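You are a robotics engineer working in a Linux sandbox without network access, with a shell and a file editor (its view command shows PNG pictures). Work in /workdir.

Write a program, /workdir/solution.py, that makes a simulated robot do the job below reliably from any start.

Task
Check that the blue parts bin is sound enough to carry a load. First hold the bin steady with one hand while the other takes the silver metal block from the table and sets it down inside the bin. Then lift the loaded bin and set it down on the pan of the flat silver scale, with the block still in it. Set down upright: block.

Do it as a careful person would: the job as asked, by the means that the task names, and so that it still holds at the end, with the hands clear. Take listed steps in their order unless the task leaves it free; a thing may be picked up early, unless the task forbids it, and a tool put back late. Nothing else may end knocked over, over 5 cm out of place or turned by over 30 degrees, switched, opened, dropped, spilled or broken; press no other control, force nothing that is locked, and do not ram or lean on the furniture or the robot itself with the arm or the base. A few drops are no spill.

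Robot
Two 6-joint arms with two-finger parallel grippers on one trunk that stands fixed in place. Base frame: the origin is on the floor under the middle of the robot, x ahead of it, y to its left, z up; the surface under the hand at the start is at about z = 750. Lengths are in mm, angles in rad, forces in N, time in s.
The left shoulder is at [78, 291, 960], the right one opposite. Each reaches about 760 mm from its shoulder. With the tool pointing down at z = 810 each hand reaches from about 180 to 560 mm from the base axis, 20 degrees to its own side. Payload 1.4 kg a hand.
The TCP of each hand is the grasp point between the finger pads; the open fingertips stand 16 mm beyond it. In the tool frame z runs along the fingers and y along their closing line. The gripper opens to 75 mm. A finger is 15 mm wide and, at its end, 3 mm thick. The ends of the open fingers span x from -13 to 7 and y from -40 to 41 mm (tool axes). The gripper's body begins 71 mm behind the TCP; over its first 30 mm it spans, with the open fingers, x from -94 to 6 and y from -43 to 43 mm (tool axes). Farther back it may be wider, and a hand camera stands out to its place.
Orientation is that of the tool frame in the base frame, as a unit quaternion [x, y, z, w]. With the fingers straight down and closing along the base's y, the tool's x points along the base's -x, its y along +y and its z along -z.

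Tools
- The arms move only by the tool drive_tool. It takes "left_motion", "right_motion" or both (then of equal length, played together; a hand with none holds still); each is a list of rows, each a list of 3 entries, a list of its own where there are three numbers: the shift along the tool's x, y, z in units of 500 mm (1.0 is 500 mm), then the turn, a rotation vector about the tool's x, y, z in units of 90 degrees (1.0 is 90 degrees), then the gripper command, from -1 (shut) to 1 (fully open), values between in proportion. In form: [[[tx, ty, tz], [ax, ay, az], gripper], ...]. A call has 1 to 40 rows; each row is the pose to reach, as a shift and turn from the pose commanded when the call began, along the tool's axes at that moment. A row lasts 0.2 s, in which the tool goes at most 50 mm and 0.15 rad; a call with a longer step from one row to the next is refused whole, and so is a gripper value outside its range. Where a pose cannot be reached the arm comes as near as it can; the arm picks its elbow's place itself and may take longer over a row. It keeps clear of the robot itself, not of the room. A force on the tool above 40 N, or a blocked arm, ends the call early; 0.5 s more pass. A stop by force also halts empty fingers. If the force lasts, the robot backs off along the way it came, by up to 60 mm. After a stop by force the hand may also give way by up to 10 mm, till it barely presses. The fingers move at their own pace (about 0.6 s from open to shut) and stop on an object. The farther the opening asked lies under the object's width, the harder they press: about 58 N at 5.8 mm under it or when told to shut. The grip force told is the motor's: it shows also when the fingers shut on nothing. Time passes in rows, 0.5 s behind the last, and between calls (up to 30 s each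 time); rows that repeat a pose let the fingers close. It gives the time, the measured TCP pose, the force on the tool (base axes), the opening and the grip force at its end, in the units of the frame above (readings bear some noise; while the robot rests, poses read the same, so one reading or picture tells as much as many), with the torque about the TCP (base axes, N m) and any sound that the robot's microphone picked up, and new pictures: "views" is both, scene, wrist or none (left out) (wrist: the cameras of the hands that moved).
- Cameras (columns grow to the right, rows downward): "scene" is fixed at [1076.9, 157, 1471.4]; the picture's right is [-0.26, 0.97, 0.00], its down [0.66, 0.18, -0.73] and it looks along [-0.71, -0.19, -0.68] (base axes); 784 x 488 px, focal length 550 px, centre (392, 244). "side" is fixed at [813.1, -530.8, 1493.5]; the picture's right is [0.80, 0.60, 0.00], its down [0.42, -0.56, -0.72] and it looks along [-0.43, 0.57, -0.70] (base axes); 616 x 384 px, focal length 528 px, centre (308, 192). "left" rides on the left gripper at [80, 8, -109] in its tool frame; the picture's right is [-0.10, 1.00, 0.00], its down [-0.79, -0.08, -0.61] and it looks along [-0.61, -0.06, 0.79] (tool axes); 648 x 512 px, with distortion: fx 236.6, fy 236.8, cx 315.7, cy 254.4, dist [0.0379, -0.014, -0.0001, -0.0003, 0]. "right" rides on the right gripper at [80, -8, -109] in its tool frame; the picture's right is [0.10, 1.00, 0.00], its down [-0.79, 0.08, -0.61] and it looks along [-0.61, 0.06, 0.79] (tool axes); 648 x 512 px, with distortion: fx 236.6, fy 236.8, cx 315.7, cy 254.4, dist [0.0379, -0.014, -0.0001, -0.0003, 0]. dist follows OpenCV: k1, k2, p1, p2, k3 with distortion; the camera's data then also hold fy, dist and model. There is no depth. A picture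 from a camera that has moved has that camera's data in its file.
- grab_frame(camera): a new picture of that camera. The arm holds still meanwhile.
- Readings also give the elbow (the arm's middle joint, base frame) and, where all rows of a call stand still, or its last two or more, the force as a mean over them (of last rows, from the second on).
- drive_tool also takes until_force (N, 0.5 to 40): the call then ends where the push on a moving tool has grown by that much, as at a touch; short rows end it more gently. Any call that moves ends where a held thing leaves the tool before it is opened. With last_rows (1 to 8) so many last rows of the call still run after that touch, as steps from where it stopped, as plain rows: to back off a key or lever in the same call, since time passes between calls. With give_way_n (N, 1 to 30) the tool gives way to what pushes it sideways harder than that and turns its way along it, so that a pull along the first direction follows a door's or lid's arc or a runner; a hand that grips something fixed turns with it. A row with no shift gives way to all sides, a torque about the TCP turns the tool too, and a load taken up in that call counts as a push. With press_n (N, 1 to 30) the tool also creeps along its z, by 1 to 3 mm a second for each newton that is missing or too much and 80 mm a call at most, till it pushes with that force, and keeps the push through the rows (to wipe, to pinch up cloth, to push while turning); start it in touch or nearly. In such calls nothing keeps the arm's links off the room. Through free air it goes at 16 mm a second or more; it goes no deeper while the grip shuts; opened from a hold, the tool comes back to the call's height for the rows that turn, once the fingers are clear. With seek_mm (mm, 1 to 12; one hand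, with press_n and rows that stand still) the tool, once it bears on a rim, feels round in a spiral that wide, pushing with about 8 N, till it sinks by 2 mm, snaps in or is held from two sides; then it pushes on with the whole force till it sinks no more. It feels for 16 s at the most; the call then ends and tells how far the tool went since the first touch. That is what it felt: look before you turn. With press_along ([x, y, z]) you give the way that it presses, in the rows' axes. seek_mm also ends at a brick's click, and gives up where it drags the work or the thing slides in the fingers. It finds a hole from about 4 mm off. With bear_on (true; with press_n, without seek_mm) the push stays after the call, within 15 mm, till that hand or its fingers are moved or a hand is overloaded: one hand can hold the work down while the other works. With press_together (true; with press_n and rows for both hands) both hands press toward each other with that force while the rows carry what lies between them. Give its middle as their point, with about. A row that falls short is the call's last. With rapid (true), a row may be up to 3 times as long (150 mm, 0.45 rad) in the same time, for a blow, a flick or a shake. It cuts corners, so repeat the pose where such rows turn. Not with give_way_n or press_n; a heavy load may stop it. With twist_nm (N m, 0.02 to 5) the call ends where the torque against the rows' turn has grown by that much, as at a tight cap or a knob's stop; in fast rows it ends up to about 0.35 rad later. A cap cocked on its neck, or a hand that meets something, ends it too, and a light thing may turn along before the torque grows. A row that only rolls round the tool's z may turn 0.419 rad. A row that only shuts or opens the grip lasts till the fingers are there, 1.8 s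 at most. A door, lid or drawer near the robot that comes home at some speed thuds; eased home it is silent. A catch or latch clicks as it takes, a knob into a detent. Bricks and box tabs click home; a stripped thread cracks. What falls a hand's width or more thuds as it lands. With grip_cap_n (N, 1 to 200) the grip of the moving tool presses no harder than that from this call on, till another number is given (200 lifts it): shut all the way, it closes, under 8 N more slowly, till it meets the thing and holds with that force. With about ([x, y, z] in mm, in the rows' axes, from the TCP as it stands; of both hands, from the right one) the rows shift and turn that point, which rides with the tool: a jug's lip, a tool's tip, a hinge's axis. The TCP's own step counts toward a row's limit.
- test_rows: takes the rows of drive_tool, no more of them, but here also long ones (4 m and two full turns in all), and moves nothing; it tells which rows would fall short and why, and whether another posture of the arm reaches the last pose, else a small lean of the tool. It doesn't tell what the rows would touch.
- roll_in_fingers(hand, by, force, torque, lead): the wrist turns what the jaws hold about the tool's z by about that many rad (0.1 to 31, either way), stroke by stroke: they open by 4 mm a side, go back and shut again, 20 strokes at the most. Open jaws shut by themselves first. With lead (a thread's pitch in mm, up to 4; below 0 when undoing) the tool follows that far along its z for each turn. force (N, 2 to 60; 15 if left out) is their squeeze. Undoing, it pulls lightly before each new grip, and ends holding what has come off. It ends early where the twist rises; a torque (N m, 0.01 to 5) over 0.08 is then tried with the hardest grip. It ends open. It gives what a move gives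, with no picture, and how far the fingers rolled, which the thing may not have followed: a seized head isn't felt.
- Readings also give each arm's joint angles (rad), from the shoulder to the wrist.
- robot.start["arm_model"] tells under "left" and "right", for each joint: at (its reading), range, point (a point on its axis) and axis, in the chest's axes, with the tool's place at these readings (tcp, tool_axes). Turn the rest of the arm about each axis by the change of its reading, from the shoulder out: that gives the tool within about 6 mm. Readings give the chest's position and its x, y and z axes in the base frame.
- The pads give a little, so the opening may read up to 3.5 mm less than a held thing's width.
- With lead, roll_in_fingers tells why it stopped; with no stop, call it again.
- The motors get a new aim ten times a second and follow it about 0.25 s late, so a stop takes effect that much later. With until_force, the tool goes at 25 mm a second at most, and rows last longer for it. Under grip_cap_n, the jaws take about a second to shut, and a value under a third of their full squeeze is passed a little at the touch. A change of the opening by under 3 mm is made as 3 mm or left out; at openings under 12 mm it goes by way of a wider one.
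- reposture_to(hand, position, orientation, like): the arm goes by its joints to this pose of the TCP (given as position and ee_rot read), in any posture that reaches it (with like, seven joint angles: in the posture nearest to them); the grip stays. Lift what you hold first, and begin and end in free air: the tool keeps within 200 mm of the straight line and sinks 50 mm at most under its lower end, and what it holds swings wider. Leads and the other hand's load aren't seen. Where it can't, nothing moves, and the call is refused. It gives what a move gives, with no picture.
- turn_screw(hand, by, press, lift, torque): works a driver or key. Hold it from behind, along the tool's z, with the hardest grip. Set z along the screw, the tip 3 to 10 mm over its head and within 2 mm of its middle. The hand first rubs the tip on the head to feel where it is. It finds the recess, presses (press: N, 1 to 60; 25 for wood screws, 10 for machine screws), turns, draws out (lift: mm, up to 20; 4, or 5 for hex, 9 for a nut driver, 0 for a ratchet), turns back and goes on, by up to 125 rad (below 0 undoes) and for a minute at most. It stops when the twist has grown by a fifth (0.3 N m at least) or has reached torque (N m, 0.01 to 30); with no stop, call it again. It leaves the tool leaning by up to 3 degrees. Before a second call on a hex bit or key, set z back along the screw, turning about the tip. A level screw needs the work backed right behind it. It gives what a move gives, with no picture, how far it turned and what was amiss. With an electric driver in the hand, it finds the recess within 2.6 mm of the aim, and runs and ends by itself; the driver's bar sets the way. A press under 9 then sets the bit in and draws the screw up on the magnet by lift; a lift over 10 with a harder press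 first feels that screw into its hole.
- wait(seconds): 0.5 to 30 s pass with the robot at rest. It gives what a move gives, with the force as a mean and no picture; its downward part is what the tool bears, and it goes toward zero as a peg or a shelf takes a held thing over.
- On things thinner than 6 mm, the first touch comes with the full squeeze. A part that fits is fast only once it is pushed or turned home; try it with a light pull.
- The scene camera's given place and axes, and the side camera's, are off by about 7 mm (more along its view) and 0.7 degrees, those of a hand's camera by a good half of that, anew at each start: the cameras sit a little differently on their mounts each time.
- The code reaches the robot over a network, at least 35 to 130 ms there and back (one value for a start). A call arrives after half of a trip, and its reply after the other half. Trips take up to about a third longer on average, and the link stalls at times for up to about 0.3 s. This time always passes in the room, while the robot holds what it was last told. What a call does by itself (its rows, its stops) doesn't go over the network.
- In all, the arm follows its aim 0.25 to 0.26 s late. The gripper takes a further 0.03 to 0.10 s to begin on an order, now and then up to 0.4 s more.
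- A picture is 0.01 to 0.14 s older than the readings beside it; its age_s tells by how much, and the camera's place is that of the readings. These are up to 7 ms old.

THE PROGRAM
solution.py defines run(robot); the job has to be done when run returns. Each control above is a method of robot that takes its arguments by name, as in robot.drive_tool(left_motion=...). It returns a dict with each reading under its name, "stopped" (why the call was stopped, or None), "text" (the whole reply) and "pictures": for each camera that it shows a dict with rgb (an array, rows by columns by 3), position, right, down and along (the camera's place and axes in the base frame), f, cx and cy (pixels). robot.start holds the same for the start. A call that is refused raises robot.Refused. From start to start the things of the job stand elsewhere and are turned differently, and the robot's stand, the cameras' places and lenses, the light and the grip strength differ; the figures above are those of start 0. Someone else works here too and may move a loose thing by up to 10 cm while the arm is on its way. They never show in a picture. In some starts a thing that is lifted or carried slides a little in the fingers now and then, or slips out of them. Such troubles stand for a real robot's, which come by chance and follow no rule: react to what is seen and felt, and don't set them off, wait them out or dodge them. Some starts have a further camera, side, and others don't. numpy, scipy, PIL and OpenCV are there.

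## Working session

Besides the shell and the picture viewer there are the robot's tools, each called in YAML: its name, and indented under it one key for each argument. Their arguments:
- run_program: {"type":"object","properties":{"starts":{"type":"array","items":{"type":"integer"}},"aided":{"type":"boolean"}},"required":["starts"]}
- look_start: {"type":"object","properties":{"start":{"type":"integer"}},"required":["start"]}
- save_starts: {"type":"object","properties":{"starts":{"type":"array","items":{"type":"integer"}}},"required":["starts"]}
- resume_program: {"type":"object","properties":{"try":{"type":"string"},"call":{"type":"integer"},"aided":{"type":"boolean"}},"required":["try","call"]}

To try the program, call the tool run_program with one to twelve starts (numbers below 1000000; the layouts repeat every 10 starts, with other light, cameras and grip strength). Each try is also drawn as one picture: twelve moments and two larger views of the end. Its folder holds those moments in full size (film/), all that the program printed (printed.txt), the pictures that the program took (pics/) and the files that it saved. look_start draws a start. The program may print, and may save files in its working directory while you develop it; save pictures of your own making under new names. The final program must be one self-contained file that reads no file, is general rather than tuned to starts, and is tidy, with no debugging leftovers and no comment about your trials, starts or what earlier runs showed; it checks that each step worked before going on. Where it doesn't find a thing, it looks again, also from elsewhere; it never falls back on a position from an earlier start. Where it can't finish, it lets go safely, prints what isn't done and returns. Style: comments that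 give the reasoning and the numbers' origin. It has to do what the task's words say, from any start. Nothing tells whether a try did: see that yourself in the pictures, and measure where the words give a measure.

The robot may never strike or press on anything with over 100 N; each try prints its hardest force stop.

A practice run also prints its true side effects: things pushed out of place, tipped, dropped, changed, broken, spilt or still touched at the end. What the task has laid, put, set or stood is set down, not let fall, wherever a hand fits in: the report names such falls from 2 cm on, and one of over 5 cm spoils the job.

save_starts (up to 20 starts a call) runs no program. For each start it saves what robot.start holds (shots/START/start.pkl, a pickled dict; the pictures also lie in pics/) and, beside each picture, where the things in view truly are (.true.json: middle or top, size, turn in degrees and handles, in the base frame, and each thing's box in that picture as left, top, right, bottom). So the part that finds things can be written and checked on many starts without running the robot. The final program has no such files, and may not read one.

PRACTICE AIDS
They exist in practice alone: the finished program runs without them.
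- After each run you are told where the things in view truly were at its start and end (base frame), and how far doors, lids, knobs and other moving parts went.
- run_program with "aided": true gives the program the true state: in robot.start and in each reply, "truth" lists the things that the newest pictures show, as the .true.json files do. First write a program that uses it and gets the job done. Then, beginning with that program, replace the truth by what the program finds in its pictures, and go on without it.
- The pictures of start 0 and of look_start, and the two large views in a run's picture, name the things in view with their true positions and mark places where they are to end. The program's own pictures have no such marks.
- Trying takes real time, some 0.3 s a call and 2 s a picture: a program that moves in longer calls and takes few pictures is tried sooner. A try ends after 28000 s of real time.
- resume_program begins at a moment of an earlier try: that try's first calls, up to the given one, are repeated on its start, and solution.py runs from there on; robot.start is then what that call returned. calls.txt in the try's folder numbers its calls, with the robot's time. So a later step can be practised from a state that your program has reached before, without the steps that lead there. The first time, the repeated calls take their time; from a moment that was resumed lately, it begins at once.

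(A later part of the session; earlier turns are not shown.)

run_program:
  starts: [1,3,4,5,6,8,9,10]
  aided: true

```text
start 1: the program ran to its end; ended at 79 s after 32 calls; force stops 0; side effects: none; picture: runs/004_start1/film.png
truly, at the start (base frame, mm): blue parts bin middle [523.0, 33.0, 812.0], turned 21.0 degrees; short test block middle [269.0, -54.0, 787.0], turned -87.0 degrees; cover bin top [523.0, 33.0, 754.0], turned 21.0 degrees; parts scale pan top [677.0, 214.0, 768.0], turned -135.0 degrees; usb stick middle [316.0, -269.0, 754.0], turned -65.0 degrees; speed dial middle [488.0, -279.0, 804.0], turned to 70.0 degrees (shut 0.0, open 70.0); probe button middle [517.0, -248.0, 798.0], slid to -0.0 (shut 0.0, open 3.0); down button middle [538.0, -223.0, 798.0], slid to -0.0 (shut 0.0, open 3.0); power switch middle [573.0, -194.0, 798.0], turned to 20.0 degrees (shut 0.0, open 20.0); cycle button middle [539.0, -267.0, 798.0], slid to -0.0 (shut 0.0, open 3.0); up button middle [560.0, -241.0, 798.0], slid to -0.0 (shut 0.0, open 3.0); jog box middle [558.0, -260.0, 773.0], turned -129.0 degrees; emergency stop middle [534.0, -317.0, 815.0], slid to 0.0 (shut 0.0, open 7.0); parts scale tare button middle [565.0, 248.0, 769.0], slid to -0.0 (shut 0.0, open 2.0); parts scale middle [665.0, 226.0, 759.0], turned -135.0 degrees
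truly, at the end (base frame, mm): blue parts bin middle [689.0, 227.0, 830.0], turned 21.0 degrees; short test block middle [703.0, 169.0, 809.0], turned -159.0 degrees; cover bin top [689.0, 227.0, 772.0], turned 21.0 degrees; parts scale pan top [677.0, 214.0, 768.0], turned -135.0 degrees; usb stick middle [316.0, -269.0, 754.0], turned -65.0 degrees; parts scale tare button middle [565.0, 248.0, 769.0], slid to -0.0 (shut 0.0, open 2.0); speed dial middle [488.0, -279.0, 804.0], turned to 70.0 degrees (shut 0.0, open 70.0); emergency stop middle [534.0, -317.0, 815.0], slid to 0.0 (shut 0.0, open 7.0); probe button middle [517.0, -248.0, 798.0], slid to -0.0 (shut 0.0, open 3.0); cycle button middle [539.0, -267.0, 798.0], slid to -0.0 (shut 0.0, open 3.0); down button middle [538.0, -223.0, 798.0], slid to -0.0 (shut 0.0, open 3.0); parts scale middle [665.0, 226.0, 759.0], turned -135.0 degrees; up button middle [560.0, -241.0, 798.0], slid to -0.0 (shut 0.0, open 3.0); jog box middle [558.0, -260.0, 773.0], turned -129.0 degrees; power switch middle [573.0, -194.0, 798.0], turned to 20.0 degrees (shut 0.0, open 20.0)
truly, parts that move: speed dial turns from 0 (shut) to 70 (open) degrees: 70 at the start, 70 to 70 on the way, 70 at the end; probe button slides from 0 (shut) to 3 (open) mm: -0 at the start, -0 to -0 on the way, -0 at the end; down button slides from 0 (shut) to 3 (open) mm: -0 at the start, -0 to -0 on the way, -0 at the end; power switch turns from 0 (shut) to 20 (open) degrees: 20 at the start, 20 to 20 on the way, 20 at the end; cycle button slides from 0 (shut) to 3 (open) mm: -0 at the start, -0 to -0 on the way, -0 at the end; up button slides from 0 (shut) to 3 (open) mm: -0 at the start, -0 to -0 on the way, -0 at the end; emergency stop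 slides from 0 (shut) to 7 (open) mm: 0 at the start, 0 to 0 on the way, 0 at the end; parts scale tare button slides from 0 (shut) to 2 (open) mm: -0 at the start, -0 to -0 on the way, -0 at the end

start 3: the program ran to its end; ended at 81 s after 33 calls; force stops 0; side effects: none; picture: runs/004_start3/film.png
truly, at the start (base frame, mm): blue parts bin middle [413.0, -61.0, 812.0], turned -160.0 degrees; short test block middle [228.0, -272.0, 787.0], turned 118.0 degrees; cover bin top [413.0, -61.0, 754.0], turned -160.0 degrees; parts scale pan top [677.0, 72.0, 768.0], turned -135.0 degrees; usb stick middle [316.0, -410.0, 754.0], turned -65.0 degrees; parts scale tare button middle [565.0, 107.0, 769.0], slid to -0.0 (shut 0.0, open 2.0); down button middle [538.0, -364.0, 798.0], slid to -0.0 (shut 0.0, open 3.0); probe button middle [517.0, -390.0, 798.0], slid to -0.0 (shut 0.0, open 3.0); speed dial middle [488.0, -421.0, 804.0], turned to 70.0 degrees (shut 0.0, open 70.0); power switch middle [573.0, -335.0, 798.0], turned to 20.0 degrees (shut 0.0, open 20.0); up button middle [560.0, -382.0, 798.0], slid to -0.0 (shut 0.0, open 3.0); cycle button middle [539.0, -408.0, 798.0], slid to -0.0 (shut 0.0, open 3.0); jog box middle [558.0, -401.0, 773.0], turned -129.0 degrees; emergency stop middle [534.0, -458.0, 815.0], slid to 0.0 (shut 0.0, open 7.0); parts scale middle [665.0, 85.0, 759.0], turned -135.0 degrees
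truly, at the end (base frame, mm): blue parts bin middle [684.0, 69.0, 830.0], turned -168.0 degrees; short test block middle [677.0, 38.0, 809.0], turned -167.0 degrees; cover bin top [684.0, 69.0, 772.0], turned -168.0 degrees; parts scale pan top [677.0, 72.0, 768.0], turned -135.0 degrees; usb stick middle [316.0, -410.0, 754.0], turned -65.0 degrees; speed dial middle [488.0, -421.0, 804.0], turned to 70.0 degrees (shut 0.0, open 70.0); probe button middle [517.0, -390.0, 798.0], slid to -0.0 (shut 0.0, open 3.0); parts scale tare button middle [565.0, 107.0, 769.0], slid to -0.0 (shut 0.0, open 2.0); down button middle [538.0, -364.0, 798.0], slid to -0.0 (shut 0.0, open 3.0); cycle button middle [539.0, -408.0, 798.0], slid to -0.0 (shut 0.0, open 3.0); emergency stop middle [534.0, -458.0, 815.0], slid to 0.0 (shut 0.0, open 7.0); up button middle [560.0, -382.0, 798.0], slid to -0.0 (shut 0.0, open 3.0); power switch middle [573.0, -335.0, 798.0], turned to 20.0 degrees (shut 0.0, open 20.0); jog box middle [558.0, -401.0, 773.0], turned -129.0 degrees; parts scale middle [665.0, 85.0, 759.0], turned -135.0 degrees
truly, parts that move: parts scale tare button slides from 0 (shut) to 2 (open) mm: -0 at the start, -0 to -0 on the way, -0 at the end; down button slides from 0 (shut) to 3 (open) mm: -0 at the start, -0 to -0 on the way, -0 at the end; probe button slides from 0 (shut) to 3 (open) mm: -0 at the start, -0 to -0 on the way, -0 at the end; speed dial turns from 0 (shut) to 70 (open) degrees: 70 at the start, 70 to 70 on the way, 70 at the end; power switch turns from 0 (shut) to 20 (open) degrees: 20 at the start, 20 to 20 on the way, 20 at the end; up button slides from 0 (shut) to 3 (open) mm: -0 at the start, -0 to -0 on the way, -0 at the end; cycle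 button slides from 0 (shut) to 3 (open) mm: -0 at the start, -0 to -0 on the way, -0 at the end; emergency stop slides from 0 (shut) to 7 (open) mm: 0 at the start, 0 to 0 on the way, 0 at the end

start 4: the program crashed; ended at 27 s after 11 calls; force stops 0; side effects: cover bin is still touched; picture: runs/004_start4/film.png
truly, at the start (base frame, mm): blue parts bin middle [491.0, -56.0, 812.0], turned 77.0 degrees; short test block middle [359.0, -187.0, 787.0], turned -56.0 degrees; cover bin top [491.0, -56.0, 754.0], turned 77.0 degrees; parts scale pan top [677.0, 143.0, 768.0], turned -135.0 degrees; usb stick middle [316.0, -340.0, 754.0], turned -65.0 degrees; speed dial middle [488.0, -350.0, 804.0], turned to 70.0 degrees (shut 0.0, open 70.0); down button middle [538.0, -293.0, 798.0], slid to -0.0 (shut 0.0, open 3.0); probe button middle [517.0, -319.0, 798.0], slid to -0.0 (shut 0.0, open 3.0); power switch middle [573.0, -264.0, 798.0], turned to 20.0 degrees (shut 0.0, open 20.0); parts scale tare button middle [565.0, 178.0, 769.0], slid to -0.0 (shut 0.0, open 2.0); up button middle [560.0, -311.0, 798.0], slid to -0.0 (shut 0.0, open 3.0); cycle button middle [539.0, -337.0, 798.0], slid to -0.0 (shut 0.0, open 3.0); jog box middle [558.0, -330.0, 773.0], turned -129.0 degrees; emergency stop middle [534.0, -387.0, 815.0], slid to 0.0 (shut 0.0, open 7.0)
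truly, at the end (base frame, mm): blue parts bin middle [491.0, -58.0, 814.0], turned 76.0 degrees; short test block middle [359.0, -189.0, 787.0], turned -48.0 degrees; cover bin top [491.0, -57.0, 755.0], turned 76.0 degrees; parts scale pan top [677.0, 143.0, 768.0], turned -135.0 degrees; parts scale tare button middle [565.0, 178.0, 769.0], slid to -0.0 (shut 0.0, open 2.0); usb stick middle [316.0, -340.0, 754.0], turned -65.0 degrees; speed dial middle [488.0, -350.0, 804.0], turned to 70.0 degrees (shut 0.0, open 70.0); probe button middle [517.0, -319.0, 798.0], slid to -0.0 (shut 0.0, open 3.0); down button middle [538.0, -293.0, 798.0], slid to -0.0 (shut 0.0, open 3.0); parts scale middle [665.0, 156.0, 759.0], turned -135.0 degrees; power switch middle [573.0, -264.0, 798.0], turned to 20.0 degrees (shut 0.0, open 20.0); cycle button middle [539.0, -337.0, 798.0], slid to -0.0 (shut 0.0, open 3.0); up button middle [560.0, -311.0, 798.0], slid to -0.0 (shut 0.0, open 3.0); jog box middle [558.0, -330.0, 773.0], turned -129.0 degrees; emergency stop middle [534.0, -387.0, 815.0], slid to 0.0 (shut 0.0, open 7.0)
truly, parts that move: speed dial turns from 0 (shut) to 70 (open) degrees: 70 at the start, 70 to 70 on the way, 70 at the end; down button slides from 0 (shut) to 3 (open) mm: -0 at the start, -0 to -0 on the way, -0 at the end; probe button slides from 0 (shut) to 3 (open) mm: -0 at the start, -0 to -0 on the way, -0 at the end; power switch turns from 0 (shut) to 20 (open) degrees: 20 at the start, 20 to 20 on the way, 20 at the end; parts scale tare button slides from 0 (shut) to 2 (open) mm: -0 at the start, -0 to -0 on the way, -0 at the end; up button slides from 0 (shut) to 3 (open) mm: -0 at the start, -0 to -0 on the way, -0 at the end;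 cycle button slides from 0 (shut) to 3 (open) mm: -0 at the start, -0 to -0 on the way, -0 at the end; emergency stop slides from 0 (shut) to 7 (open) mm: 0 at the start, 0 to 0 on the way, 0 at the end
the right arm stopped: stopped in row 7 (right hand): the held thing left the tool; the commanded pose is now the measured one
Traceback (most recent call last):
  File "solution.py", line 494, in run
    try: go(L,A)
         ~~^^^^^
  File "solution.py", line 528, in go
    mv('blift',O,over_rim(P,hold),CAREFUL)
    ~~^^^^^^^^^^^^^^^^^^^^^^^^^^^^^^^^^^^^
  File "solution.py", line 506, in mv
    def mv(tag,a,p,v=FREE,views='both'): a.move(p,v,views); note(L,tag,a)
                                         ~~~~~~^^^^^^^^^^^
  File "solution.py", line 465, in move
    self.drive(aim, speed, views)
    ~~~~~~~~~~^^^^^^^^^^^^^^^^^^^
  File "solution.py", line 457, in drive
    raise Trouble(f"the {self.hand} arm stopped: {self.link.reply['stopped']}")
<run_path>.Trouble: the right arm stopped: stopped in row 7 (right hand): the held thing left the tool; the commanded pose is now the measured one

During handling of the above exception, another exception occurred:

Traceback (most recent call last):
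  File "solution.py", line 498, in run
    L.reply=robot.grab_frame(camera=h); note(L,'after',A[h])
                                        ~~~~^^^^^^^^^^^^^^^^
  File "solution.py", line 486, in note
    b=T['blue parts bin']; k=T['short test block']; d=a.aim[0]-a.read[0]
                                                               ^^^^^^
  File "solution.py", line 425, in read
    return np.array(reply[self.hand + "_position"]), Rotation.from_quat(reply[self.hand + "_ee_rot"]).as_matrix()
                    ~~~~~^^^^^^^^^^^^^^^^^^^^^^^^^
KeyError: 'left_position'

start 5: the program crashed; ended at 66 s after 26 calls; force stops 0; side effects: cover bin is still touched; picture: runs/004_start5/film.png
truly, at the start (base frame, mm): blue parts bin middle [438.0, -13.0, 812.0], turned -115.0 degrees; short test block middle [259.0, -96.0, 787.0], turned -86.0 degrees; cover bin top [438.0, -13.0, 754.0], turned -115.0 degrees; parts scale pan top [677.0, 143.0, 768.0], turned -135.0 degrees; usb stick middle [316.0, -340.0, 754.0], turned -65.0 degrees; parts scale tare button middle [565.0, 178.0, 769.0], slid to -0.0 (shut 0.0, open 2.0); speed dial middle [488.0, -350.0, 804.0], turned to 70.0 degrees (shut 0.0, open 70.0); probe button middle [517.0, -319.0, 798.0], slid to -0.0 (shut 0.0, open 3.0); down button middle [538.0, -293.0, 798.0], slid to -0.0 (shut 0.0, open 3.0); power switch middle [573.0, -264.0, 798.0], turned to 20.0 degrees (shut 0.0, open 20.0); cycle button middle [539.0, -337.0, 798.0], slid to -0.0 (shut 0.0, open 3.0); up button middle [560.0, -311.0, 798.0], slid to -0.0 (shut 0.0, open 3.0); jog box middle [558.0, -330.0, 773.0], turned -129.0 degrees; emergency stop middle [534.0, -387.0, 815.0], slid to 0.0 (shut 0.0,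 open 7.0); parts scale middle [665.0, 156.0, 759.0], turned -135.0 degrees
truly, at the end (base frame, mm): blue parts bin middle [693.0, 155.0, 831.0], turned -46.0 degrees; short test block middle [767.0, 163.0, 810.0], turned -47.0 degrees; cover bin top [693.0, 155.0, 772.0], turned -46.0 degrees; parts scale pan top [677.0, 143.0, 768.0], turned -135.0 degrees; parts scale tare button middle [565.0, 178.0, 769.0], slid to -0.0 (shut 0.0, open 2.0); parts scale middle [665.0, 156.0, 759.0], turned -135.0 degrees; usb stick middle [316.0, -340.0, 754.0], turned -65.0 degrees; speed dial middle [488.0, -350.0, 804.0], turned to 70.0 degrees (shut 0.0, open 70.0); probe button middle [517.0, -319.0, 798.0], slid to -0.0 (shut 0.0, open 3.0); emergency stop middle [534.0, -387.0, 815.0], slid to 0.0 (shut 0.0, open 7.0); cycle button middle [539.0, -337.0, 798.0], slid to -0.0 (shut 0.0, open 3.0); down button middle [538.0, -293.0, 798.0], slid to -0.0 (shut 0.0, open 3.0); up button middle [560.0, -311.0, 798.0], slid to -0.0 (shut 0.0, open 3.0); jog box middle [558.0, -330.0, 773.0], turned -129.0 degrees; power switch middle [573.0, -264.0, 798.0], turned to 20.0 degrees (shut 0.0, open 20.0)
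truly, parts that move: parts scale tare button slides from 0 (shut) to 2 (open) mm: -0 at the start, -0 to -0 on the way, -0 at the end; speed dial turns from 0 (shut) to 70 (open) degrees: 70 at the start, 70 to 70 on the way, 70 at the end; probe button slides from 0 (shut) to 3 (open) mm: -0 at the start, -0 to -0 on the way, -0 at the end; down button slides from 0 (shut) to 3 (open) mm: -0 at the start, -0 to -0 on the way, -0 at the end; power switch turns from 0 (shut) to 20 (open) degrees: 20 at the start, 20 to 20 on the way, 20 at the end; cycle button slides from 0 (shut) to 3 (open) mm: -0 at the start, -0 to -0 on the way, -0 at the end; up button slides from 0 (shut) to 3 (open) mm: -0 at the start, -0 to -0 on the way, -0 at the end; emergency stop slides from 0 (shut) to 7 (open) mm: 0 at the start, 0 to 0 on the way, 0 at the end
the left arm stopped: stopped in row 7 (left hand): the held thing left the tool; the commanded pose is now the measured one
Traceback (most recent call last):
  File "solution.py", line 494, in run
    try: go(L,A)
         ~~^^^^^
  File "solution.py", line 549, in go
    H.settle(compose(shifted(goal,20*UP),g),GENTLE,(5,.02)); mv('hover',H,H.pose,GENTLE)
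    ~~~~~~~~^^^^^^^^^^^^^^^^^^^^^^^^^^^^^^^^^^^^^^^^^^^^^^^
  File "solution.py", line 472, in settle
    self.drive(compose(self.as_read(goal), compose(inverse(self.read), self.aim)), speed, rest=1)
    ~~~~~~~~~~^^^^^^^^^^^^^^^^^^^^^^^^^^^^^^^^^^^^^^^^^^^^^^^^^^^^^^^^^^^^^^^^^^^^^^^^^^^^^^^^^^^
  File "solution.py", line 457, in drive
    raise Trouble(f"the {self.hand} arm stopped: {self.link.reply['stopped']}")
<run_path>.Trouble: the left arm stopped: stopped in row 7 (left hand): the held thing left the tool; the commanded pose is now the measured one

During handling of the above exception, another exception occurred:

Traceback (most recent call last):
  File "solution.py", line 498, in run
    L.reply=robot.grab_frame(camera=h); note(L,'after',A[h])
                                        ~~~~^^^^^^^^^^^^^^^^
  File "solution.py", line 486, in note
    b=T['blue parts bin']; k=T['short test block']; d=a.aim[0]-a.read[0]
                                                               ^^^^^^
  File "solution.py", line 425, in read
    return np.array(reply[self.hand + "_position"]), Rotation.from_quat(reply[self.hand + "_ee_rot"]).as_matrix()
                    ~~~~~^^^^^^^^^^^^^^^^^^^^^^^^^
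KeyError: 'left_position'

start 6: the program crashed; ended at 28 s after 12 calls; force stops 0; side effects: short block tipped; cover bin is still touched; short block was dropped, not set down; short test block was let fall 5 cm into its place; picture: runs/004_start6/film.png
truly, at the start (base frame, mm): blue parts bin middle [467.0, 5.0, 812.0], turned 36.0 degrees; short test block middle [269.0, -102.0, 787.0], turned -166.0 degrees; parts scale pan top [677.0, 143.0, 768.0], turned -135.0 degrees; usb stick middle [316.0, -340.0, 754.0], turned -65.0 degrees; speed dial middle [488.0, -350.0, 804.0], turned to 70.0 degrees (shut 0.0, open 70.0); probe button middle [517.0, -319.0, 798.0], slid to -0.0 (shut 0.0, open 3.0); down button middle [538.0, -293.0, 798.0], slid to -0.0 (shut 0.0, open 3.0); parts scale tare button middle [565.0, 178.0, 769.0], slid to -0.0 (shut 0.0, open 2.0); power switch middle [573.0, -264.0, 798.0], turned to 20.0 degrees (shut 0.0, open 20.0); cycle button middle [539.0, -337.0, 798.0], slid to -0.0 (shut 0.0, open 3.0); up button middle [560.0, -311.0, 798.0], slid to -0.0 (shut 0.0, open 3.0); jog box middle [558.0, -330.0, 773.0], turned -129.0 degrees; emergency stop middle [534.0, -387.0, 815.0], slid to 0.0 (shut 0.0, open 7.0); parts scale middle [665.0, 156.0, 759.0], turned -135.0 degrees
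truly, at the end (base frame, mm): blue parts bin middle [465.0, 1.0, 814.0], turned 35.0 degrees; short test block middle [247.0, -54.0, 768.0], turned -161.0 degrees; cover bin top [465.0, 1.0, 755.0], turned 35.0 degrees; parts scale pan top [677.0, 143.0, 768.0], turned -135.0 degrees; parts scale tare button middle [565.0, 178.0, 769.0], slid to -0.0 (shut 0.0, open 2.0); parts scale middle [665.0, 156.0, 759.0], turned -135.0 degrees; usb stick middle [316.0, -340.0, 754.0], turned -65.0 degrees; power switch middle [573.0, -264.0, 798.0], turned to 20.0 degrees (shut 0.0, open 20.0); speed dial middle [488.0, -350.0, 804.0], turned to 70.0 degrees (shut 0.0, open 70.0); probe button middle [517.0, -319.0, 798.0], slid to -0.0 (shut 0.0, open 3.0); down button middle [538.0, -293.0, 798.0], slid to -0.0 (shut 0.0, open 3.0); cycle button middle [539.0, -337.0, 798.0], slid to -0.0 (shut 0.0, open 3.0); up button middle [560.0, -311.0, 798.0], slid to -0.0 (shut 0.0, open 3.0); jog box middle [558.0, -330.0, 773.0], turned -129.0 degrees; emergency stop middle [534.0, -387.0, 815.0], slid to 0.0 (shut 0.0, open 7.0)
truly, parts that move: speed dial turns from 0 (shut) to 70 (open) degrees: 70 at the start, 70 to 70 on the way, 70 at the end; probe button slides from 0 (shut) to 3 (open) mm: -0 at the start, -0 to -0 on the way, -0 at the end; down button slides from 0 (shut) to 3 (open) mm: -0 at the start, -0 to -0 on the way, -0 at the end; parts scale tare button slides from 0 (shut) to 2 (open) mm: -0 at the start, -0 to -0 on the way, -0 at the end; power switch turns from 0 (shut) to 20 (open) degrees: 20 at the start, 20 to 20 on the way, 20 at the end; cycle button slides from 0 (shut) to 3 (open) mm: -0 at the start, -0 to -0 on the way, -0 at the end; up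 button slides from 0 (shut) to 3 (open) mm: -0 at the start, -0 to -0 on the way, -0 at the end; emergency stop slides from 0 (shut) to 7 (open) mm: 0 at the start, 0 to 0 on the way, 0 at the end
the right arm stopped: stopped in row 8 (right hand): the held thing left the tool; the commanded pose is now the measured one
Traceback (most recent call last):
  File "solution.py", line 494, in run
    try: go(L,A)
         ~~^^^^^
  File "solution.py", line 528, in go
    mv('blift',O,over_rim(P,hold),CAREFUL)
    ~~^^^^^^^^^^^^^^^^^^^^^^^^^^^^^^^^^^^^
  File "solution.py", line 506, in mv
    def mv(tag,a,p,v=FREE,views='both'): a.move(p,v,views); note(L,tag,a)
                                         ~~~~~~^^^^^^^^^^^
  File "solution.py", line 465, in move
    self.drive(aim, speed, views)
    ~~~~~~~~~~^^^^^^^^^^^^^^^^^^^
  File "solution.py", line 457, in drive
    raise Trouble(f"the {self.hand} arm stopped: {self.link.reply['stopped']}")
<run_path>.Trouble: the right arm stopped: stopped in row 8 (right hand): the held thing left the tool; the commanded pose is now the measured one

During handling of the above exception, another exception occurred:

Traceback (most recent call last):
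  File "solution.py", line 498, in run
    L.reply=robot.grab_frame(camera=h); note(L,'after',A[h])
                                        ~~~~^^^^^^^^^^^^^^^^
  File "solution.py", line 486, in note
    b=T['blue parts bin']; k=T['short test block']; d=a.aim[0]-a.read[0]
                                                               ^^^^^^
  File "solution.py", line 425, in read
    return np.array(reply[self.hand + "_position"]), Rotation.from_quat(reply[self.hand + "_ee_rot"]).as_matrix()
                    ~~~~~^^^^^^^^^^^^^^^^^^^^^^^^^
KeyError: 'left_position'

start 8: the program ran to its end; ended at 73 s after 32 calls; force stops 0; side effects: none; picture: runs/004_start8/film.png
truly, at the start (base frame, mm): blue parts bin middle [445.0, -28.0, 812.0], turned -158.0 degrees; short test block middle [316.0, -151.0, 787.0], turned -83.0 degrees; cover bin top [445.0, -28.0, 754.0], turned -158.0 degrees; parts scale pan top [713.0, 107.0, 768.0], turned -135.0 degrees; usb stick middle [352.0, -375.0, 754.0], turned -65.0 degrees; parts scale tare button middle [600.0, 142.0, 769.0], slid to -0.0 (shut 0.0, open 2.0); speed dial middle [523.0, -385.0, 804.0], turned to 70.0 degrees (shut 0.0, open 70.0); probe button middle [552.0, -354.0, 798.0], slid to -0.0 (shut 0.0, open 3.0); down button middle [573.0, -329.0, 798.0], slid to -0.0 (shut 0.0, open 3.0); power switch middle [608.0, -300.0, 798.0], turned to 20.0 degrees (shut 0.0, open 20.0); cycle button middle [575.0, -373.0, 798.0], slid to -0.0 (shut 0.0, open 3.0); up button middle [595.0, -347.0, 798.0], slid to -0.0 (shut 0.0, open 3.0); jog box middle [593.0, -366.0, 773.0], turned -129.0 degrees; emergency stop middle [569.0, -423.0, 815.0], slid to 0.0 (shut 0.0, open 7.0); parts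 scale middle [700.0, 120.0, 759.0], turned -135.0 degrees
truly, at the end (base frame, mm): blue parts bin middle [722.0, 125.0, 830.0], turned -156.0 degrees; short test block middle [732.0, 97.0, 809.0], turned -64.0 degrees; cover bin top [722.0, 125.0, 772.0], turned -156.0 degrees; parts scale pan top [713.0, 107.0, 768.0], turned -135.0 degrees; usb stick middle [352.0, -375.0, 754.0], turned -65.0 degrees; speed dial middle [523.0, -385.0, 804.0], turned to 70.0 degrees (shut 0.0, open 70.0); parts scale tare button middle [600.0, 142.0, 769.0], slid to -0.0 (shut 0.0, open 2.0); probe button middle [552.0, -354.0, 798.0], slid to -0.0 (shut 0.0, open 3.0); down button middle [573.0, -329.0, 798.0], slid to -0.0 (shut 0.0, open 3.0); emergency stop middle [569.0, -423.0, 815.0], slid to 0.0 (shut 0.0, open 7.0); cycle button middle [575.0, -373.0, 798.0], slid to -0.0 (shut 0.0, open 3.0); up button middle [595.0, -347.0, 798.0], slid to -0.0 (shut 0.0, open 3.0); jog box middle [593.0, -366.0, 773.0], turned -129.0 degrees; power switch middle [608.0, -300.0, 798.0], turned to 20.0 degrees (shut 0.0, open 20.0); parts scale middle [700.0, 120.0, 759.0], turned -135.0 degrees
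truly, parts that move: parts scale tare button slides from 0 (shut) to 2 (open) mm: -0 at the start, -0 to -0 on the way, -0 at the end; speed dial turns from 0 (shut) to 70 (open) degrees: 70 at the start, 70 to 70 on the way, 70 at the end; probe button slides from 0 (shut) to 3 (open) mm: -0 at the start, -0 to -0 on the way, -0 at the end; down button slides from 0 (shut) to 3 (open) mm: -0 at the start, -0 to -0 on the way, -0 at the end; power switch turns from 0 (shut) to 20 (open) degrees: 20 at the start, 20 to 20 on the way, 20 at the end; cycle button slides from 0 (shut) to 3 (open) mm: -0 at the start, -0 to -0 on the way, -0 at the end; up button slides from 0 (shut) to 3 (open) mm: -0 at the start, -0 to -0 on the way, -0 at the end; emergency stop slides from 0 (shut) to 7 (open) mm: 0 at the start, 0 to 0 on the way, 0 at the end

start 9: the program ran to its end; ended at 75 s after 33 calls; force stops 0; side effects: none; picture: runs/004_start9/film.png
truly, at the start (base frame, mm): blue parts bin middle [474.0, 4.0, 812.0], turned -132.0 degrees; short test block middle [313.0, -159.0, 787.0], turned -174.0 degrees; cover bin top [474.0, 4.0, 754.0], turned -132.0 degrees; parts scale pan top [677.0, 143.0, 768.0], turned -135.0 degrees; usb stick middle [316.0, -340.0, 754.0], turned -65.0 degrees; parts scale tare button middle [565.0, 178.0, 769.0], slid to -0.0 (shut 0.0, open 2.0); speed dial middle [488.0, -350.0, 804.0], turned to 70.0 degrees (shut 0.0, open 70.0); probe button middle [517.0, -319.0, 798.0], slid to -0.0 (shut 0.0, open 3.0); down button middle [538.0, -293.0, 798.0], slid to -0.0 (shut 0.0, open 3.0); power switch middle [573.0, -264.0, 798.0], turned to 20.0 degrees (shut 0.0, open 20.0); cycle button middle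 [539.0, -337.0, 798.0], slid to -0.0 (shut 0.0, open 3.0); up button middle [560.0, -311.0, 798.0], slid to -0.0 (shut 0.0, open 3.0); jog box middle [558.0, -330.0, 773.0], turned -129.0 degrees; emergency stop middle [534.0, -387.0, 815.0], slid to 0.0 (shut 0.0, open 7.0); parts scale middle [665.0, 156.0, 759.0], turned -135.0 degrees
truly, at the end (base frame, mm): blue parts bin middle [696.0, 143.0, 830.0], turned -161.0 degrees; short test block middle [696.0, 117.0, 809.0], turned -175.0 degrees; cover bin top [696.0, 143.0, 772.0], turned -161.0 degrees; parts scale pan top [677.0, 143.0, 768.0], turned -135.0 degrees; usb stick middle [316.0, -340.0, 754.0], turned -65.0 degrees; speed dial middle [488.0, -350.0, 804.0], turned to 70.0 degrees (shut 0.0, open 70.0); parts scale tare button middle [565.0, 178.0, 769.0], slid to -0.0 (shut 0.0, open 2.0); probe button middle [517.0, -319.0, 798.0], slid to -0.0 (shut 0.0, open 3.0); emergency stop middle [534.0, -387.0, 815.0], slid to 0.0 (shut 0.0, open 7.0); cycle button middle [539.0, -337.0, 798.0], slid to -0.0 (shut 0.0, open 3.0); down button middle [538.0, -293.0, 798.0], slid to -0.0 (shut 0.0, open 3.0); up button middle [560.0, -311.0, 798.0], slid to -0.0 (shut 0.0, open 3.0); jog box middle [558.0, -330.0, 773.0], turned -129.0 degrees; power switch middle [573.0, -264.0, 798.0], turned to 20.0 degrees (shut 0.0, open 20.0); parts scale middle [665.0, 156.0, 759.0], turned -135.0 degrees
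truly, parts that move: parts scale tare button slides from 0 (shut) to 2 (open) mm: -0 at the start, -0 to -0 on the way, -0 at the end; speed dial turns from 0 (shut) to 70 (open) degrees: 70 at the start, 70 to 70 on the way, 70 at the end; probe button slides from 0 (shut) to 3 (open) mm: -0 at the start, -0 to -0 on the way, -0 at the end; down button slides from 0 (shut) to 3 (open) mm: -0 at the start, -0 to -0 on the way, -0 at the end; power switch turns from 0 (shut) to 20 (open) degrees: 20 at the start, 20 to 20 on the way, 20 at the end; cycle button slides from 0 (shut) to 3 (open) mm: -0 at the start, -0 to -0 on the way, -0 at the end; up button slides from 0 (shut) to 3 (open) mm: -0 at the start, -0 to -0 on the way, -0 at the end; emergency stop slides from 0 (shut) to 7 (open) mm: 0 at the start, 0 to 0 on the way, 0 at the end

start 10: the program ran to its end; ended at 76 s after 33 calls; force stops 0; side effects: none; picture: runs/004_start10/film.png
truly, at the start (base frame, mm): blue parts bin middle [491.0, -40.0, 812.0], turned -103.0 degrees; short test block middle [273.0, -114.0, 787.0], turned 56.0 degrees; cover bin top [491.0, -40.0, 754.0], turned -103.0 degrees; parts scale pan top [677.0, 143.0, 768.0], turned -135.0 degrees; usb stick middle [316.0, -340.0, 754.0], turned -65.0 degrees; speed dial middle [488.0, -350.0, 804.0], turned to 70.0 degrees (shut 0.0, open 70.0); probe button middle [517.0, -319.0, 798.0], slid to -0.0 (shut 0.0, open 3.0); down button middle [538.0, -293.0, 798.0], slid to -0.0 (shut 0.0, open 3.0); parts scale tare button middle [565.0, 178.0, 769.0], slid to -0.0 (shut 0.0, open 2.0); power switch middle [573.0, -264.0, 798.0], turned to 20.0 degrees (shut 0.0, open 20.0); cycle button middle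 [539.0, -337.0, 798.0], slid to -0.0 (shut 0.0, open 3.0); up button middle [560.0, -311.0, 798.0], slid to -0.0 (shut 0.0, open 3.0); jog box middle [558.0, -330.0, 773.0], turned -129.0 degrees; emergency stop middle [534.0, -387.0, 815.0], slid to 0.0 (shut 0.0, open 7.0); parts scale middle [665.0, 156.0, 759.0], turned -135.0 degrees
truly, at the end (base frame, mm): blue parts bin middle [673.0, 144.0, 830.0], turned -43.0 degrees; short test block middle [689.0, 159.0, 809.0], turned 139.0 degrees; cover bin top [673.0, 144.0, 772.0], turned -43.0 degrees; parts scale pan top [677.0, 143.0, 768.0], turned -135.0 degrees; usb stick middle [316.0, -340.0, 754.0], turned -65.0 degrees; speed dial middle [488.0, -350.0, 804.0], turned to 70.0 degrees (shut 0.0, open 70.0); parts scale tare button middle [565.0, 178.0, 769.0], slid to -0.0 (shut 0.0, open 2.0); probe button middle [517.0, -319.0, 798.0], slid to -0.0 (shut 0.0, open 3.0); emergency stop middle [534.0, -387.0, 815.0], slid to 0.0 (shut 0.0, open 7.0); cycle button middle [539.0, -337.0, 798.0], slid to -0.0 (shut 0.0, open 3.0); down button middle [538.0, -293.0, 798.0], slid to -0.0 (shut 0.0, open 3.0); up button middle [560.0, -311.0, 798.0], slid to -0.0 (shut 0.0, open 3.0); jog box middle [558.0, -330.0, 773.0], turned -129.0 degrees; power switch middle [573.0, -264.0, 798.0], turned to 20.0 degrees (shut 0.0, open 20.0); parts scale middle [665.0, 156.0, 759.0], turned -135.0 degrees
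truly, parts that move: speed dial turns from 0 (shut) to 70 (open) degrees: 70 at the start, 70 to 70 on the way, 70 at the end; probe button slides from 0 (shut) to 3 (open) mm: -0 at the start, -0 to -0 on the way, -0 at the end; down button slides from 0 (shut) to 3 (open) mm: -0 at the start, -0 to -0 on the way, -0 at the end; parts scale tare button slides from 0 (shut) to 2 (open) mm: -0 at the start, -0 to -0 on the way, -0 at the end; power switch turns from 0 (shut) to 20 (open) degrees: 20 at the start, 20 to 20 on the way, 20 at the end; cycle button slides from 0 (shut) to 3 (open) mm: -0 at the start, -0 to -0 on the way, -0 at the end; up button slides from 0 (shut) to 3 (open) mm: -0 at the start, -0 to -0 on the way, -0 at the end; emergency stop slides from 0 (shut) to 7 (open) mm: 0 at the start, 0 to 0 on the way, 0 at the end
```

```bash
cd /workdir; for s in 4 6; do echo == $s; sed -n '6,9p' runs/004_start$s/log.txt | cut -c1-200; grep -E 'right_(pos|open|grip)|sound|heard|stopped' runs/004_start$s/log.txt | cut -c1-200; done; echo == 5; sed -n '11,22p' runs/004_start5/log.txt | cut -c1-200;  grep -E 'left_(pos|open|grip)|sound|heard|stopped' runs/004_start5/log.txt | cut -c1-200; echo == 1; sed -n '18,30p' runs/004_start1/log.txt | cut -c1-200; tail -3 runs/004_start6/calls.txt; grep -h -E '^(shut|bshut|blift2|empty)' runs/004_start*/log.txt | awk '{for(i=1;i<=NF;i++) if($i=="open") printf "%s %s; ",$1,$(i+1)}'
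```

```text
== 4
shut l t 13.8 [487.8  15.1 856.2] lead [-0.   3.9 -5.2] [ 1.8  0.2 -0.6] F [-1.7, 1.2, 0.5] open 2.9  [] | bin [491.0, -58.0, 814.0] 76.0 1 blk [359.0, -187.0, 787.0] -56.0 0
blook1 r t 18.2 [ 357.8 -187.6  959.4] lead [ 1.2  0.6 -0.4] [-0.2  0.1 -0.4] F [-2.2, -2.8, -1.4] open 66.1  [] | bin [491.0, -58.0, 814.0] 76.0 1 blk [359.0, -187.0, 787.0] -56.0 0
blook2 r t 20.3 [ 358.8 -185.3  871.2] lead [ 0.2 -1.7 -4.2] [-0.3  0.4 -0.3] F [0.4, -0.7, 3.2] open 66.1  [] | bin [491.0, -58.0, 814.0] 76.0 1 blk [359.0, -187.0, 787.0] -56.0 0
bdown r t 22.6 [ 360.9 -185.1  816. ] lead [-1.9 -1.9 -4. ] [-0.4  0.5 -0.2] F [0.4, -0.1, 2.6] open 66.1  [] | bin [491.0, -58.0, 814.0] 76.0 1 blk [359.0, -187.0, 787.0] -56.0 0
right_position: [358.3, -187.6, 905.8]
right_opening: 0.0
right_gripper_force: 44.1
stopped in row 7 (right hand): the held thing left the tool; the commanded pose is now the measured one
== 6
shut l t 14.6 [511.4  62.3 855.9] lead [ 2.4  1.4 -4.9] [ 1.8 -1.5 -0.5] F [-2.4, 2.2, 1.9] open 2.9  [] | bin [465.0, 2.0, 814.0] 35.0 1 blk [269.0, -102.0, 787.0] -166.0 0
blook1 r t 19.5 [ 266.7 -105.5  958.6] lead [2.3 3.5 0.4] [ 0.5 -0.2  0.7] F [-1.6, -2.4, -1.3] open 66.1  [] | bin [465.0, 1.0, 814.0] 35.0 1 blk [269.0, -102.0, 787.0] -166.0 0
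blook2 r t 21.4 [ 271.  -102.   870.9] lead [-2.   0.  -3.9] [-0.1  0.7  0.4] F [-0.4, 0.7, 1.7] open 66.1  [] | bin [465.0, 1.0, 814.0] 35.0 1 blk [269.0, -102.0, 787.0] -166.0 0
bdown r t 23.6 [ 271.1 -100.6  815.5] lead [-2.1 -1.4 -3.5] [-0.   0.6  0.2] F [-0.3, 0.6, 1.7] open 66.1  [] | bin [465.0, 1.0, 814.0] 35.0 1 blk [269.0, -102.0, 787.0] -166.0 0
right_position: [267.5, -104.5, 910.8]
right_opening: 0.0
right_gripper_force: 41.3
stopped in row 8 (right hand): the held thing left the tool; the commanded pose is now the measured one
== 5
blift r t 31.2 [ 255.1 -102.4  945.7] lead [ 4.7  5.  10.6] [ 1.7 -2.2  0.3] F [-0.2, -0.7, -5.2] open 35.9  [] | bin [443.0, -21.0, 812.0] -115.0 0 blk [257.0, -103.0, 918.0] -84.0 3
blift2 r t 32.5 [257.7 -99.  957.2] lead [ 5.7  7.6 12.7] [ 2.3 -2.3  0.4] F [-0.3, -1.0, -4.4] open 35.9  []
bover r t 36.4 [462.3 -30.3 961. ] lead [ 8.2  3.8 10.8] [ 1.4 -2.2 -0.5] F [-5.9, -2.9, -3.9] open 35.9  [] | bin [443.0, -21.0, 812.0] -115.0 0 blk [461.0, -32.0, 935.0] -111.0 4
bin r t 39.0 [462.6 -29.2 836.7] lead [7.8 2.5 5. ] [ 1.4 -1.5 -0.2] F [0.5, 0.4, -0.7] open 35.6  [] | bin [443.0, -21.0, 812.0] -115.0 0 blk [461.0, -32.0, 811.0] -112.0 4
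bin2 r t 40.3 [462.1 -32.3 826.1] lead [7.7 4.5 4.8] [ 1.4 -1.6  0.4] F [-0.2, 1.5, -0.7] open 35.6  []
btouch r t 42.0 [461.7 -30.9 816.9] lead [  0.2   0.6 -14.9] [-0.1 -0.1  0.3] F [-3.5, -3.2, 6.3] open 35.6  [] | bin [443.0, -21.0, 812.0] -115.0 0 blk [460.0, -35.0, 792.0] -113.0 3
bopen r t 43.6 [463.2 -29.8 808.4] lead [-1.3 -0.5 -6.4] [-0.2  0.   0.3] F [0.3, -0.2, 2.2] open 51.6  []
bup r t 46.1 [459.  -32.6 906.9] lead [2.9 2.3 9.1] [ 0.5 -1.   0.2] F [0.2, -0.8, -2.5] open 51.6  [] | bin [443.0, -21.0, 812.0] -115.0 0 blk [462.0, -35.0, 791.0] -113.0 0
park r t 49.8 [ 261.8 -328.2  988.9] lead [-1.8 -1.8  1.1] [-0.3 -0.1 -0.1] F [2.1, 1.4, 1.2] open 51.6  [] | bin [443.0, -21.0, 812.0] -115.0 0 blk [463.0, -35.0, 791.0] -113.0 0
lift l t 52.2 [405.4  83.3 885.3] lead [13.3 -7.5 25.7] [-2.3 -4.3  0.3] F [0.2, -0.1, -9.2] open 34.3  [] | bin [432.0, -2.0, 830.0] -113.0 8 blk [450.0, -13.0, 806.0] -110.0 8
lift2 l t 56.4 [419.   75.7 915. ] lead [ 15.6 -10.9  36.5] [-4.6 -6.   0.7] F [0.5, -0.5, -5.1] open 33.8  [] | bin [438.0, -3.0, 841.0] -116.0 14 blk [456.0, -13.0, 816.0] -114.0 14
carry l t 59.9 [492.7 112.1 928.8] lead [16.8 10.5 22.4] [-1.3 -5.   4.9] F [-5.7, 2.0, -1.3] open 33.5  [] | bin [549.0, 46.0, 850.0] -91.0 16 blk [577.0, 35.0, 820.0] -88.0 16
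left_position: [592.7, 156.0, 907.9]
left_opening: 2.7
left_gripper_force: 54.1
stopped in row 7 (left hand): the held thing left the tool; the commanded pose is now the measured one
== 1
bup r t 45.2 [543.8 -31.9 904.5] lead [ 0.8  0.9 11.5] [ 0.6 -0.9  0.1] F [0.5, -0.1, -1.2] open 51.7  [] | bin [523.0, 31.0, 812.0] 20.0 0 blk [536.0, -28.0, 791.0] -159.0 0
park r t 49.3 [ 262.3 -328.2  989.4] lead [-2.3 -1.8  0.6] [-0.2  0.3  0.1] F [2.0, 0.3, 0.4] open 51.7  [] | bin [523.0, 31.0, 812.0] 20.0 0 blk [536.0, -28.0, 791.0] -159.0 0
lift l t 51.7 [433.5  35.6 877.9] lead [14.8 -9.8 33.1] [-3.  -5.5 -0.3] F [0.8, 1.1, -7.2] open 2.9  [] | bin [501.0, 41.0, 828.0] 21.0 7 blk [512.0, -16.0, 802.0] -159.0 7
lift2 l t 57.7 [446.8  27.1 914.1] lead [ 27.3 -18.   63.2] [ -5.8 -13.3  -2.9] F [-1.5, 0.4, -6.3] open 2.9  [] | bin [518.0, 30.0, 869.0] 20.0 1 blk [530.0, -29.0, 848.0] -160.0 1
carry l t 60.6 [536.5 116.8 927.1] lead [23.4 -9.8 48.8] [ -3.2 -12.   -3.5] F [-6.3, -0.4, -7.0] open 2.9  [] | bin [609.0, 118.0, 887.0] 21.0 3 blk [623.0, 59.0, 868.0] -159.0 3
carry l t 63.2 [620.5 218.4 914.8] lead [20.1 -7.3 45.6] [ -2.9 -11.2  -3.7] F [-16.9, -3.5, -8.0] open 2.9  [] | bin [695.0, 221.0, 873.0] 20.0 1 blk [708.0, 163.0, 853.0] -159.0 1
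hover l t 65.6 [615.5 221.5 894.4] lead [21.4 -6.  41.6] [ -2.7 -10.8  -3.1] F [1.7, -0.2, -4.1] open 2.9  [] | bin [690.0, 223.0, 853.0] 20.0 1 blk [703.0, 165.0, 832.0] -160.0 1
set l t 68.7 [614.1 223.  870.2] lead [  2.1   0.2 -11.5] [-0.1 -0.4 -0.3] F [-1.4, 0.8, 4.4] open 2.9  [] | bin [689.0, 227.0, 830.0] 21.0 0 blk [703.0, 169.0, 809.0] -159.0 0
open l t 71.1 [613.7 222.4 871. ] lead [  2.5   0.8 -12.3] [-0.2 -0.4 -0.2] F [-0.8, -0.2, 0.3] open 43.8  [] | bin [689.0, 227.0, 830.0] 21.0 0 blk [703.0, 169.0, 809.0] -159.0 0
up l t 73.5 [589.4 281.5 929.5] lead [ 0.7  1.5 11.5] [-0.1 -1.3 -0.2] F [-5.9, -4.4, -3.7] open 43.8  [] | bin [689.0, 227.0, 830.0] 21.0 0 blk [703.0, 169.0, 809.0] -159.0 0
park l t 77.1 [402.  300.5 988. ] lead [-2.  -0.5  2. ] [0.2 0.  0.4] F [1.6, 0.4, 0.9] open 43.8  [] | bin [689.0, 227.0, 830.0] 21.0 0 blk [703.0, 169.0, 809.0] -159.0 0
empty l t 78.7 [401.8 300.7 988.1] lead [-1.8 -0.7  1.9] [ 0.3 -0.   0.1] F [1.6, 0.1, 0.0] open 0.0  []
10 25.4 s drive_tool
11 28.0 s drive_tool
12 28.1 s grab_frame
shut 2.9; bshut 35.9; blift2 35.9; empty 0.0; shut 2.8; bshut 35.6; blift2 35.6; empty 0.0; shut 2.9; bshut 35.6; blift2 35.6; empty 0.0; shut 2.9; bshut 36.0; shut 35.4; bshut 35.9; blift2 35.9; shut 2.9; bshut 35.7; shut 3.1; bshut 35.6; blift2 35.6; empty 0.0; shut 2.7; bshut 35.7; blift2 35.7; empty 0.0; 
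```

```bash
cd /workdir; ls; ls src runs shots; wc -l src/*.py exp3.py
```

```text
exp2.py
exp3.py
geo.py
kin_try.py
lib0.py
mont.py
pics
runs
shots
solution.py
src
start0
summ.py
tplan.py
v
runs:
002_start0
003_start0
003_start2
004_start1
004_start10
004_start3
004_start4
004_start5
004_start6
004_start8
004_start9

shots:
0
1
10
11
12
13
14
15
16
17
18
19
2
3
4
5
6
7
8
9

src:
a_head.py
b_arm_model.py
c_plan.py
e_motion.py
  121 src/a_head.py
  141 src/b_arm_model.py
  116 src/c_plan.py
   99 src/e_motion.py
   79 exp3.py
  556 total
```

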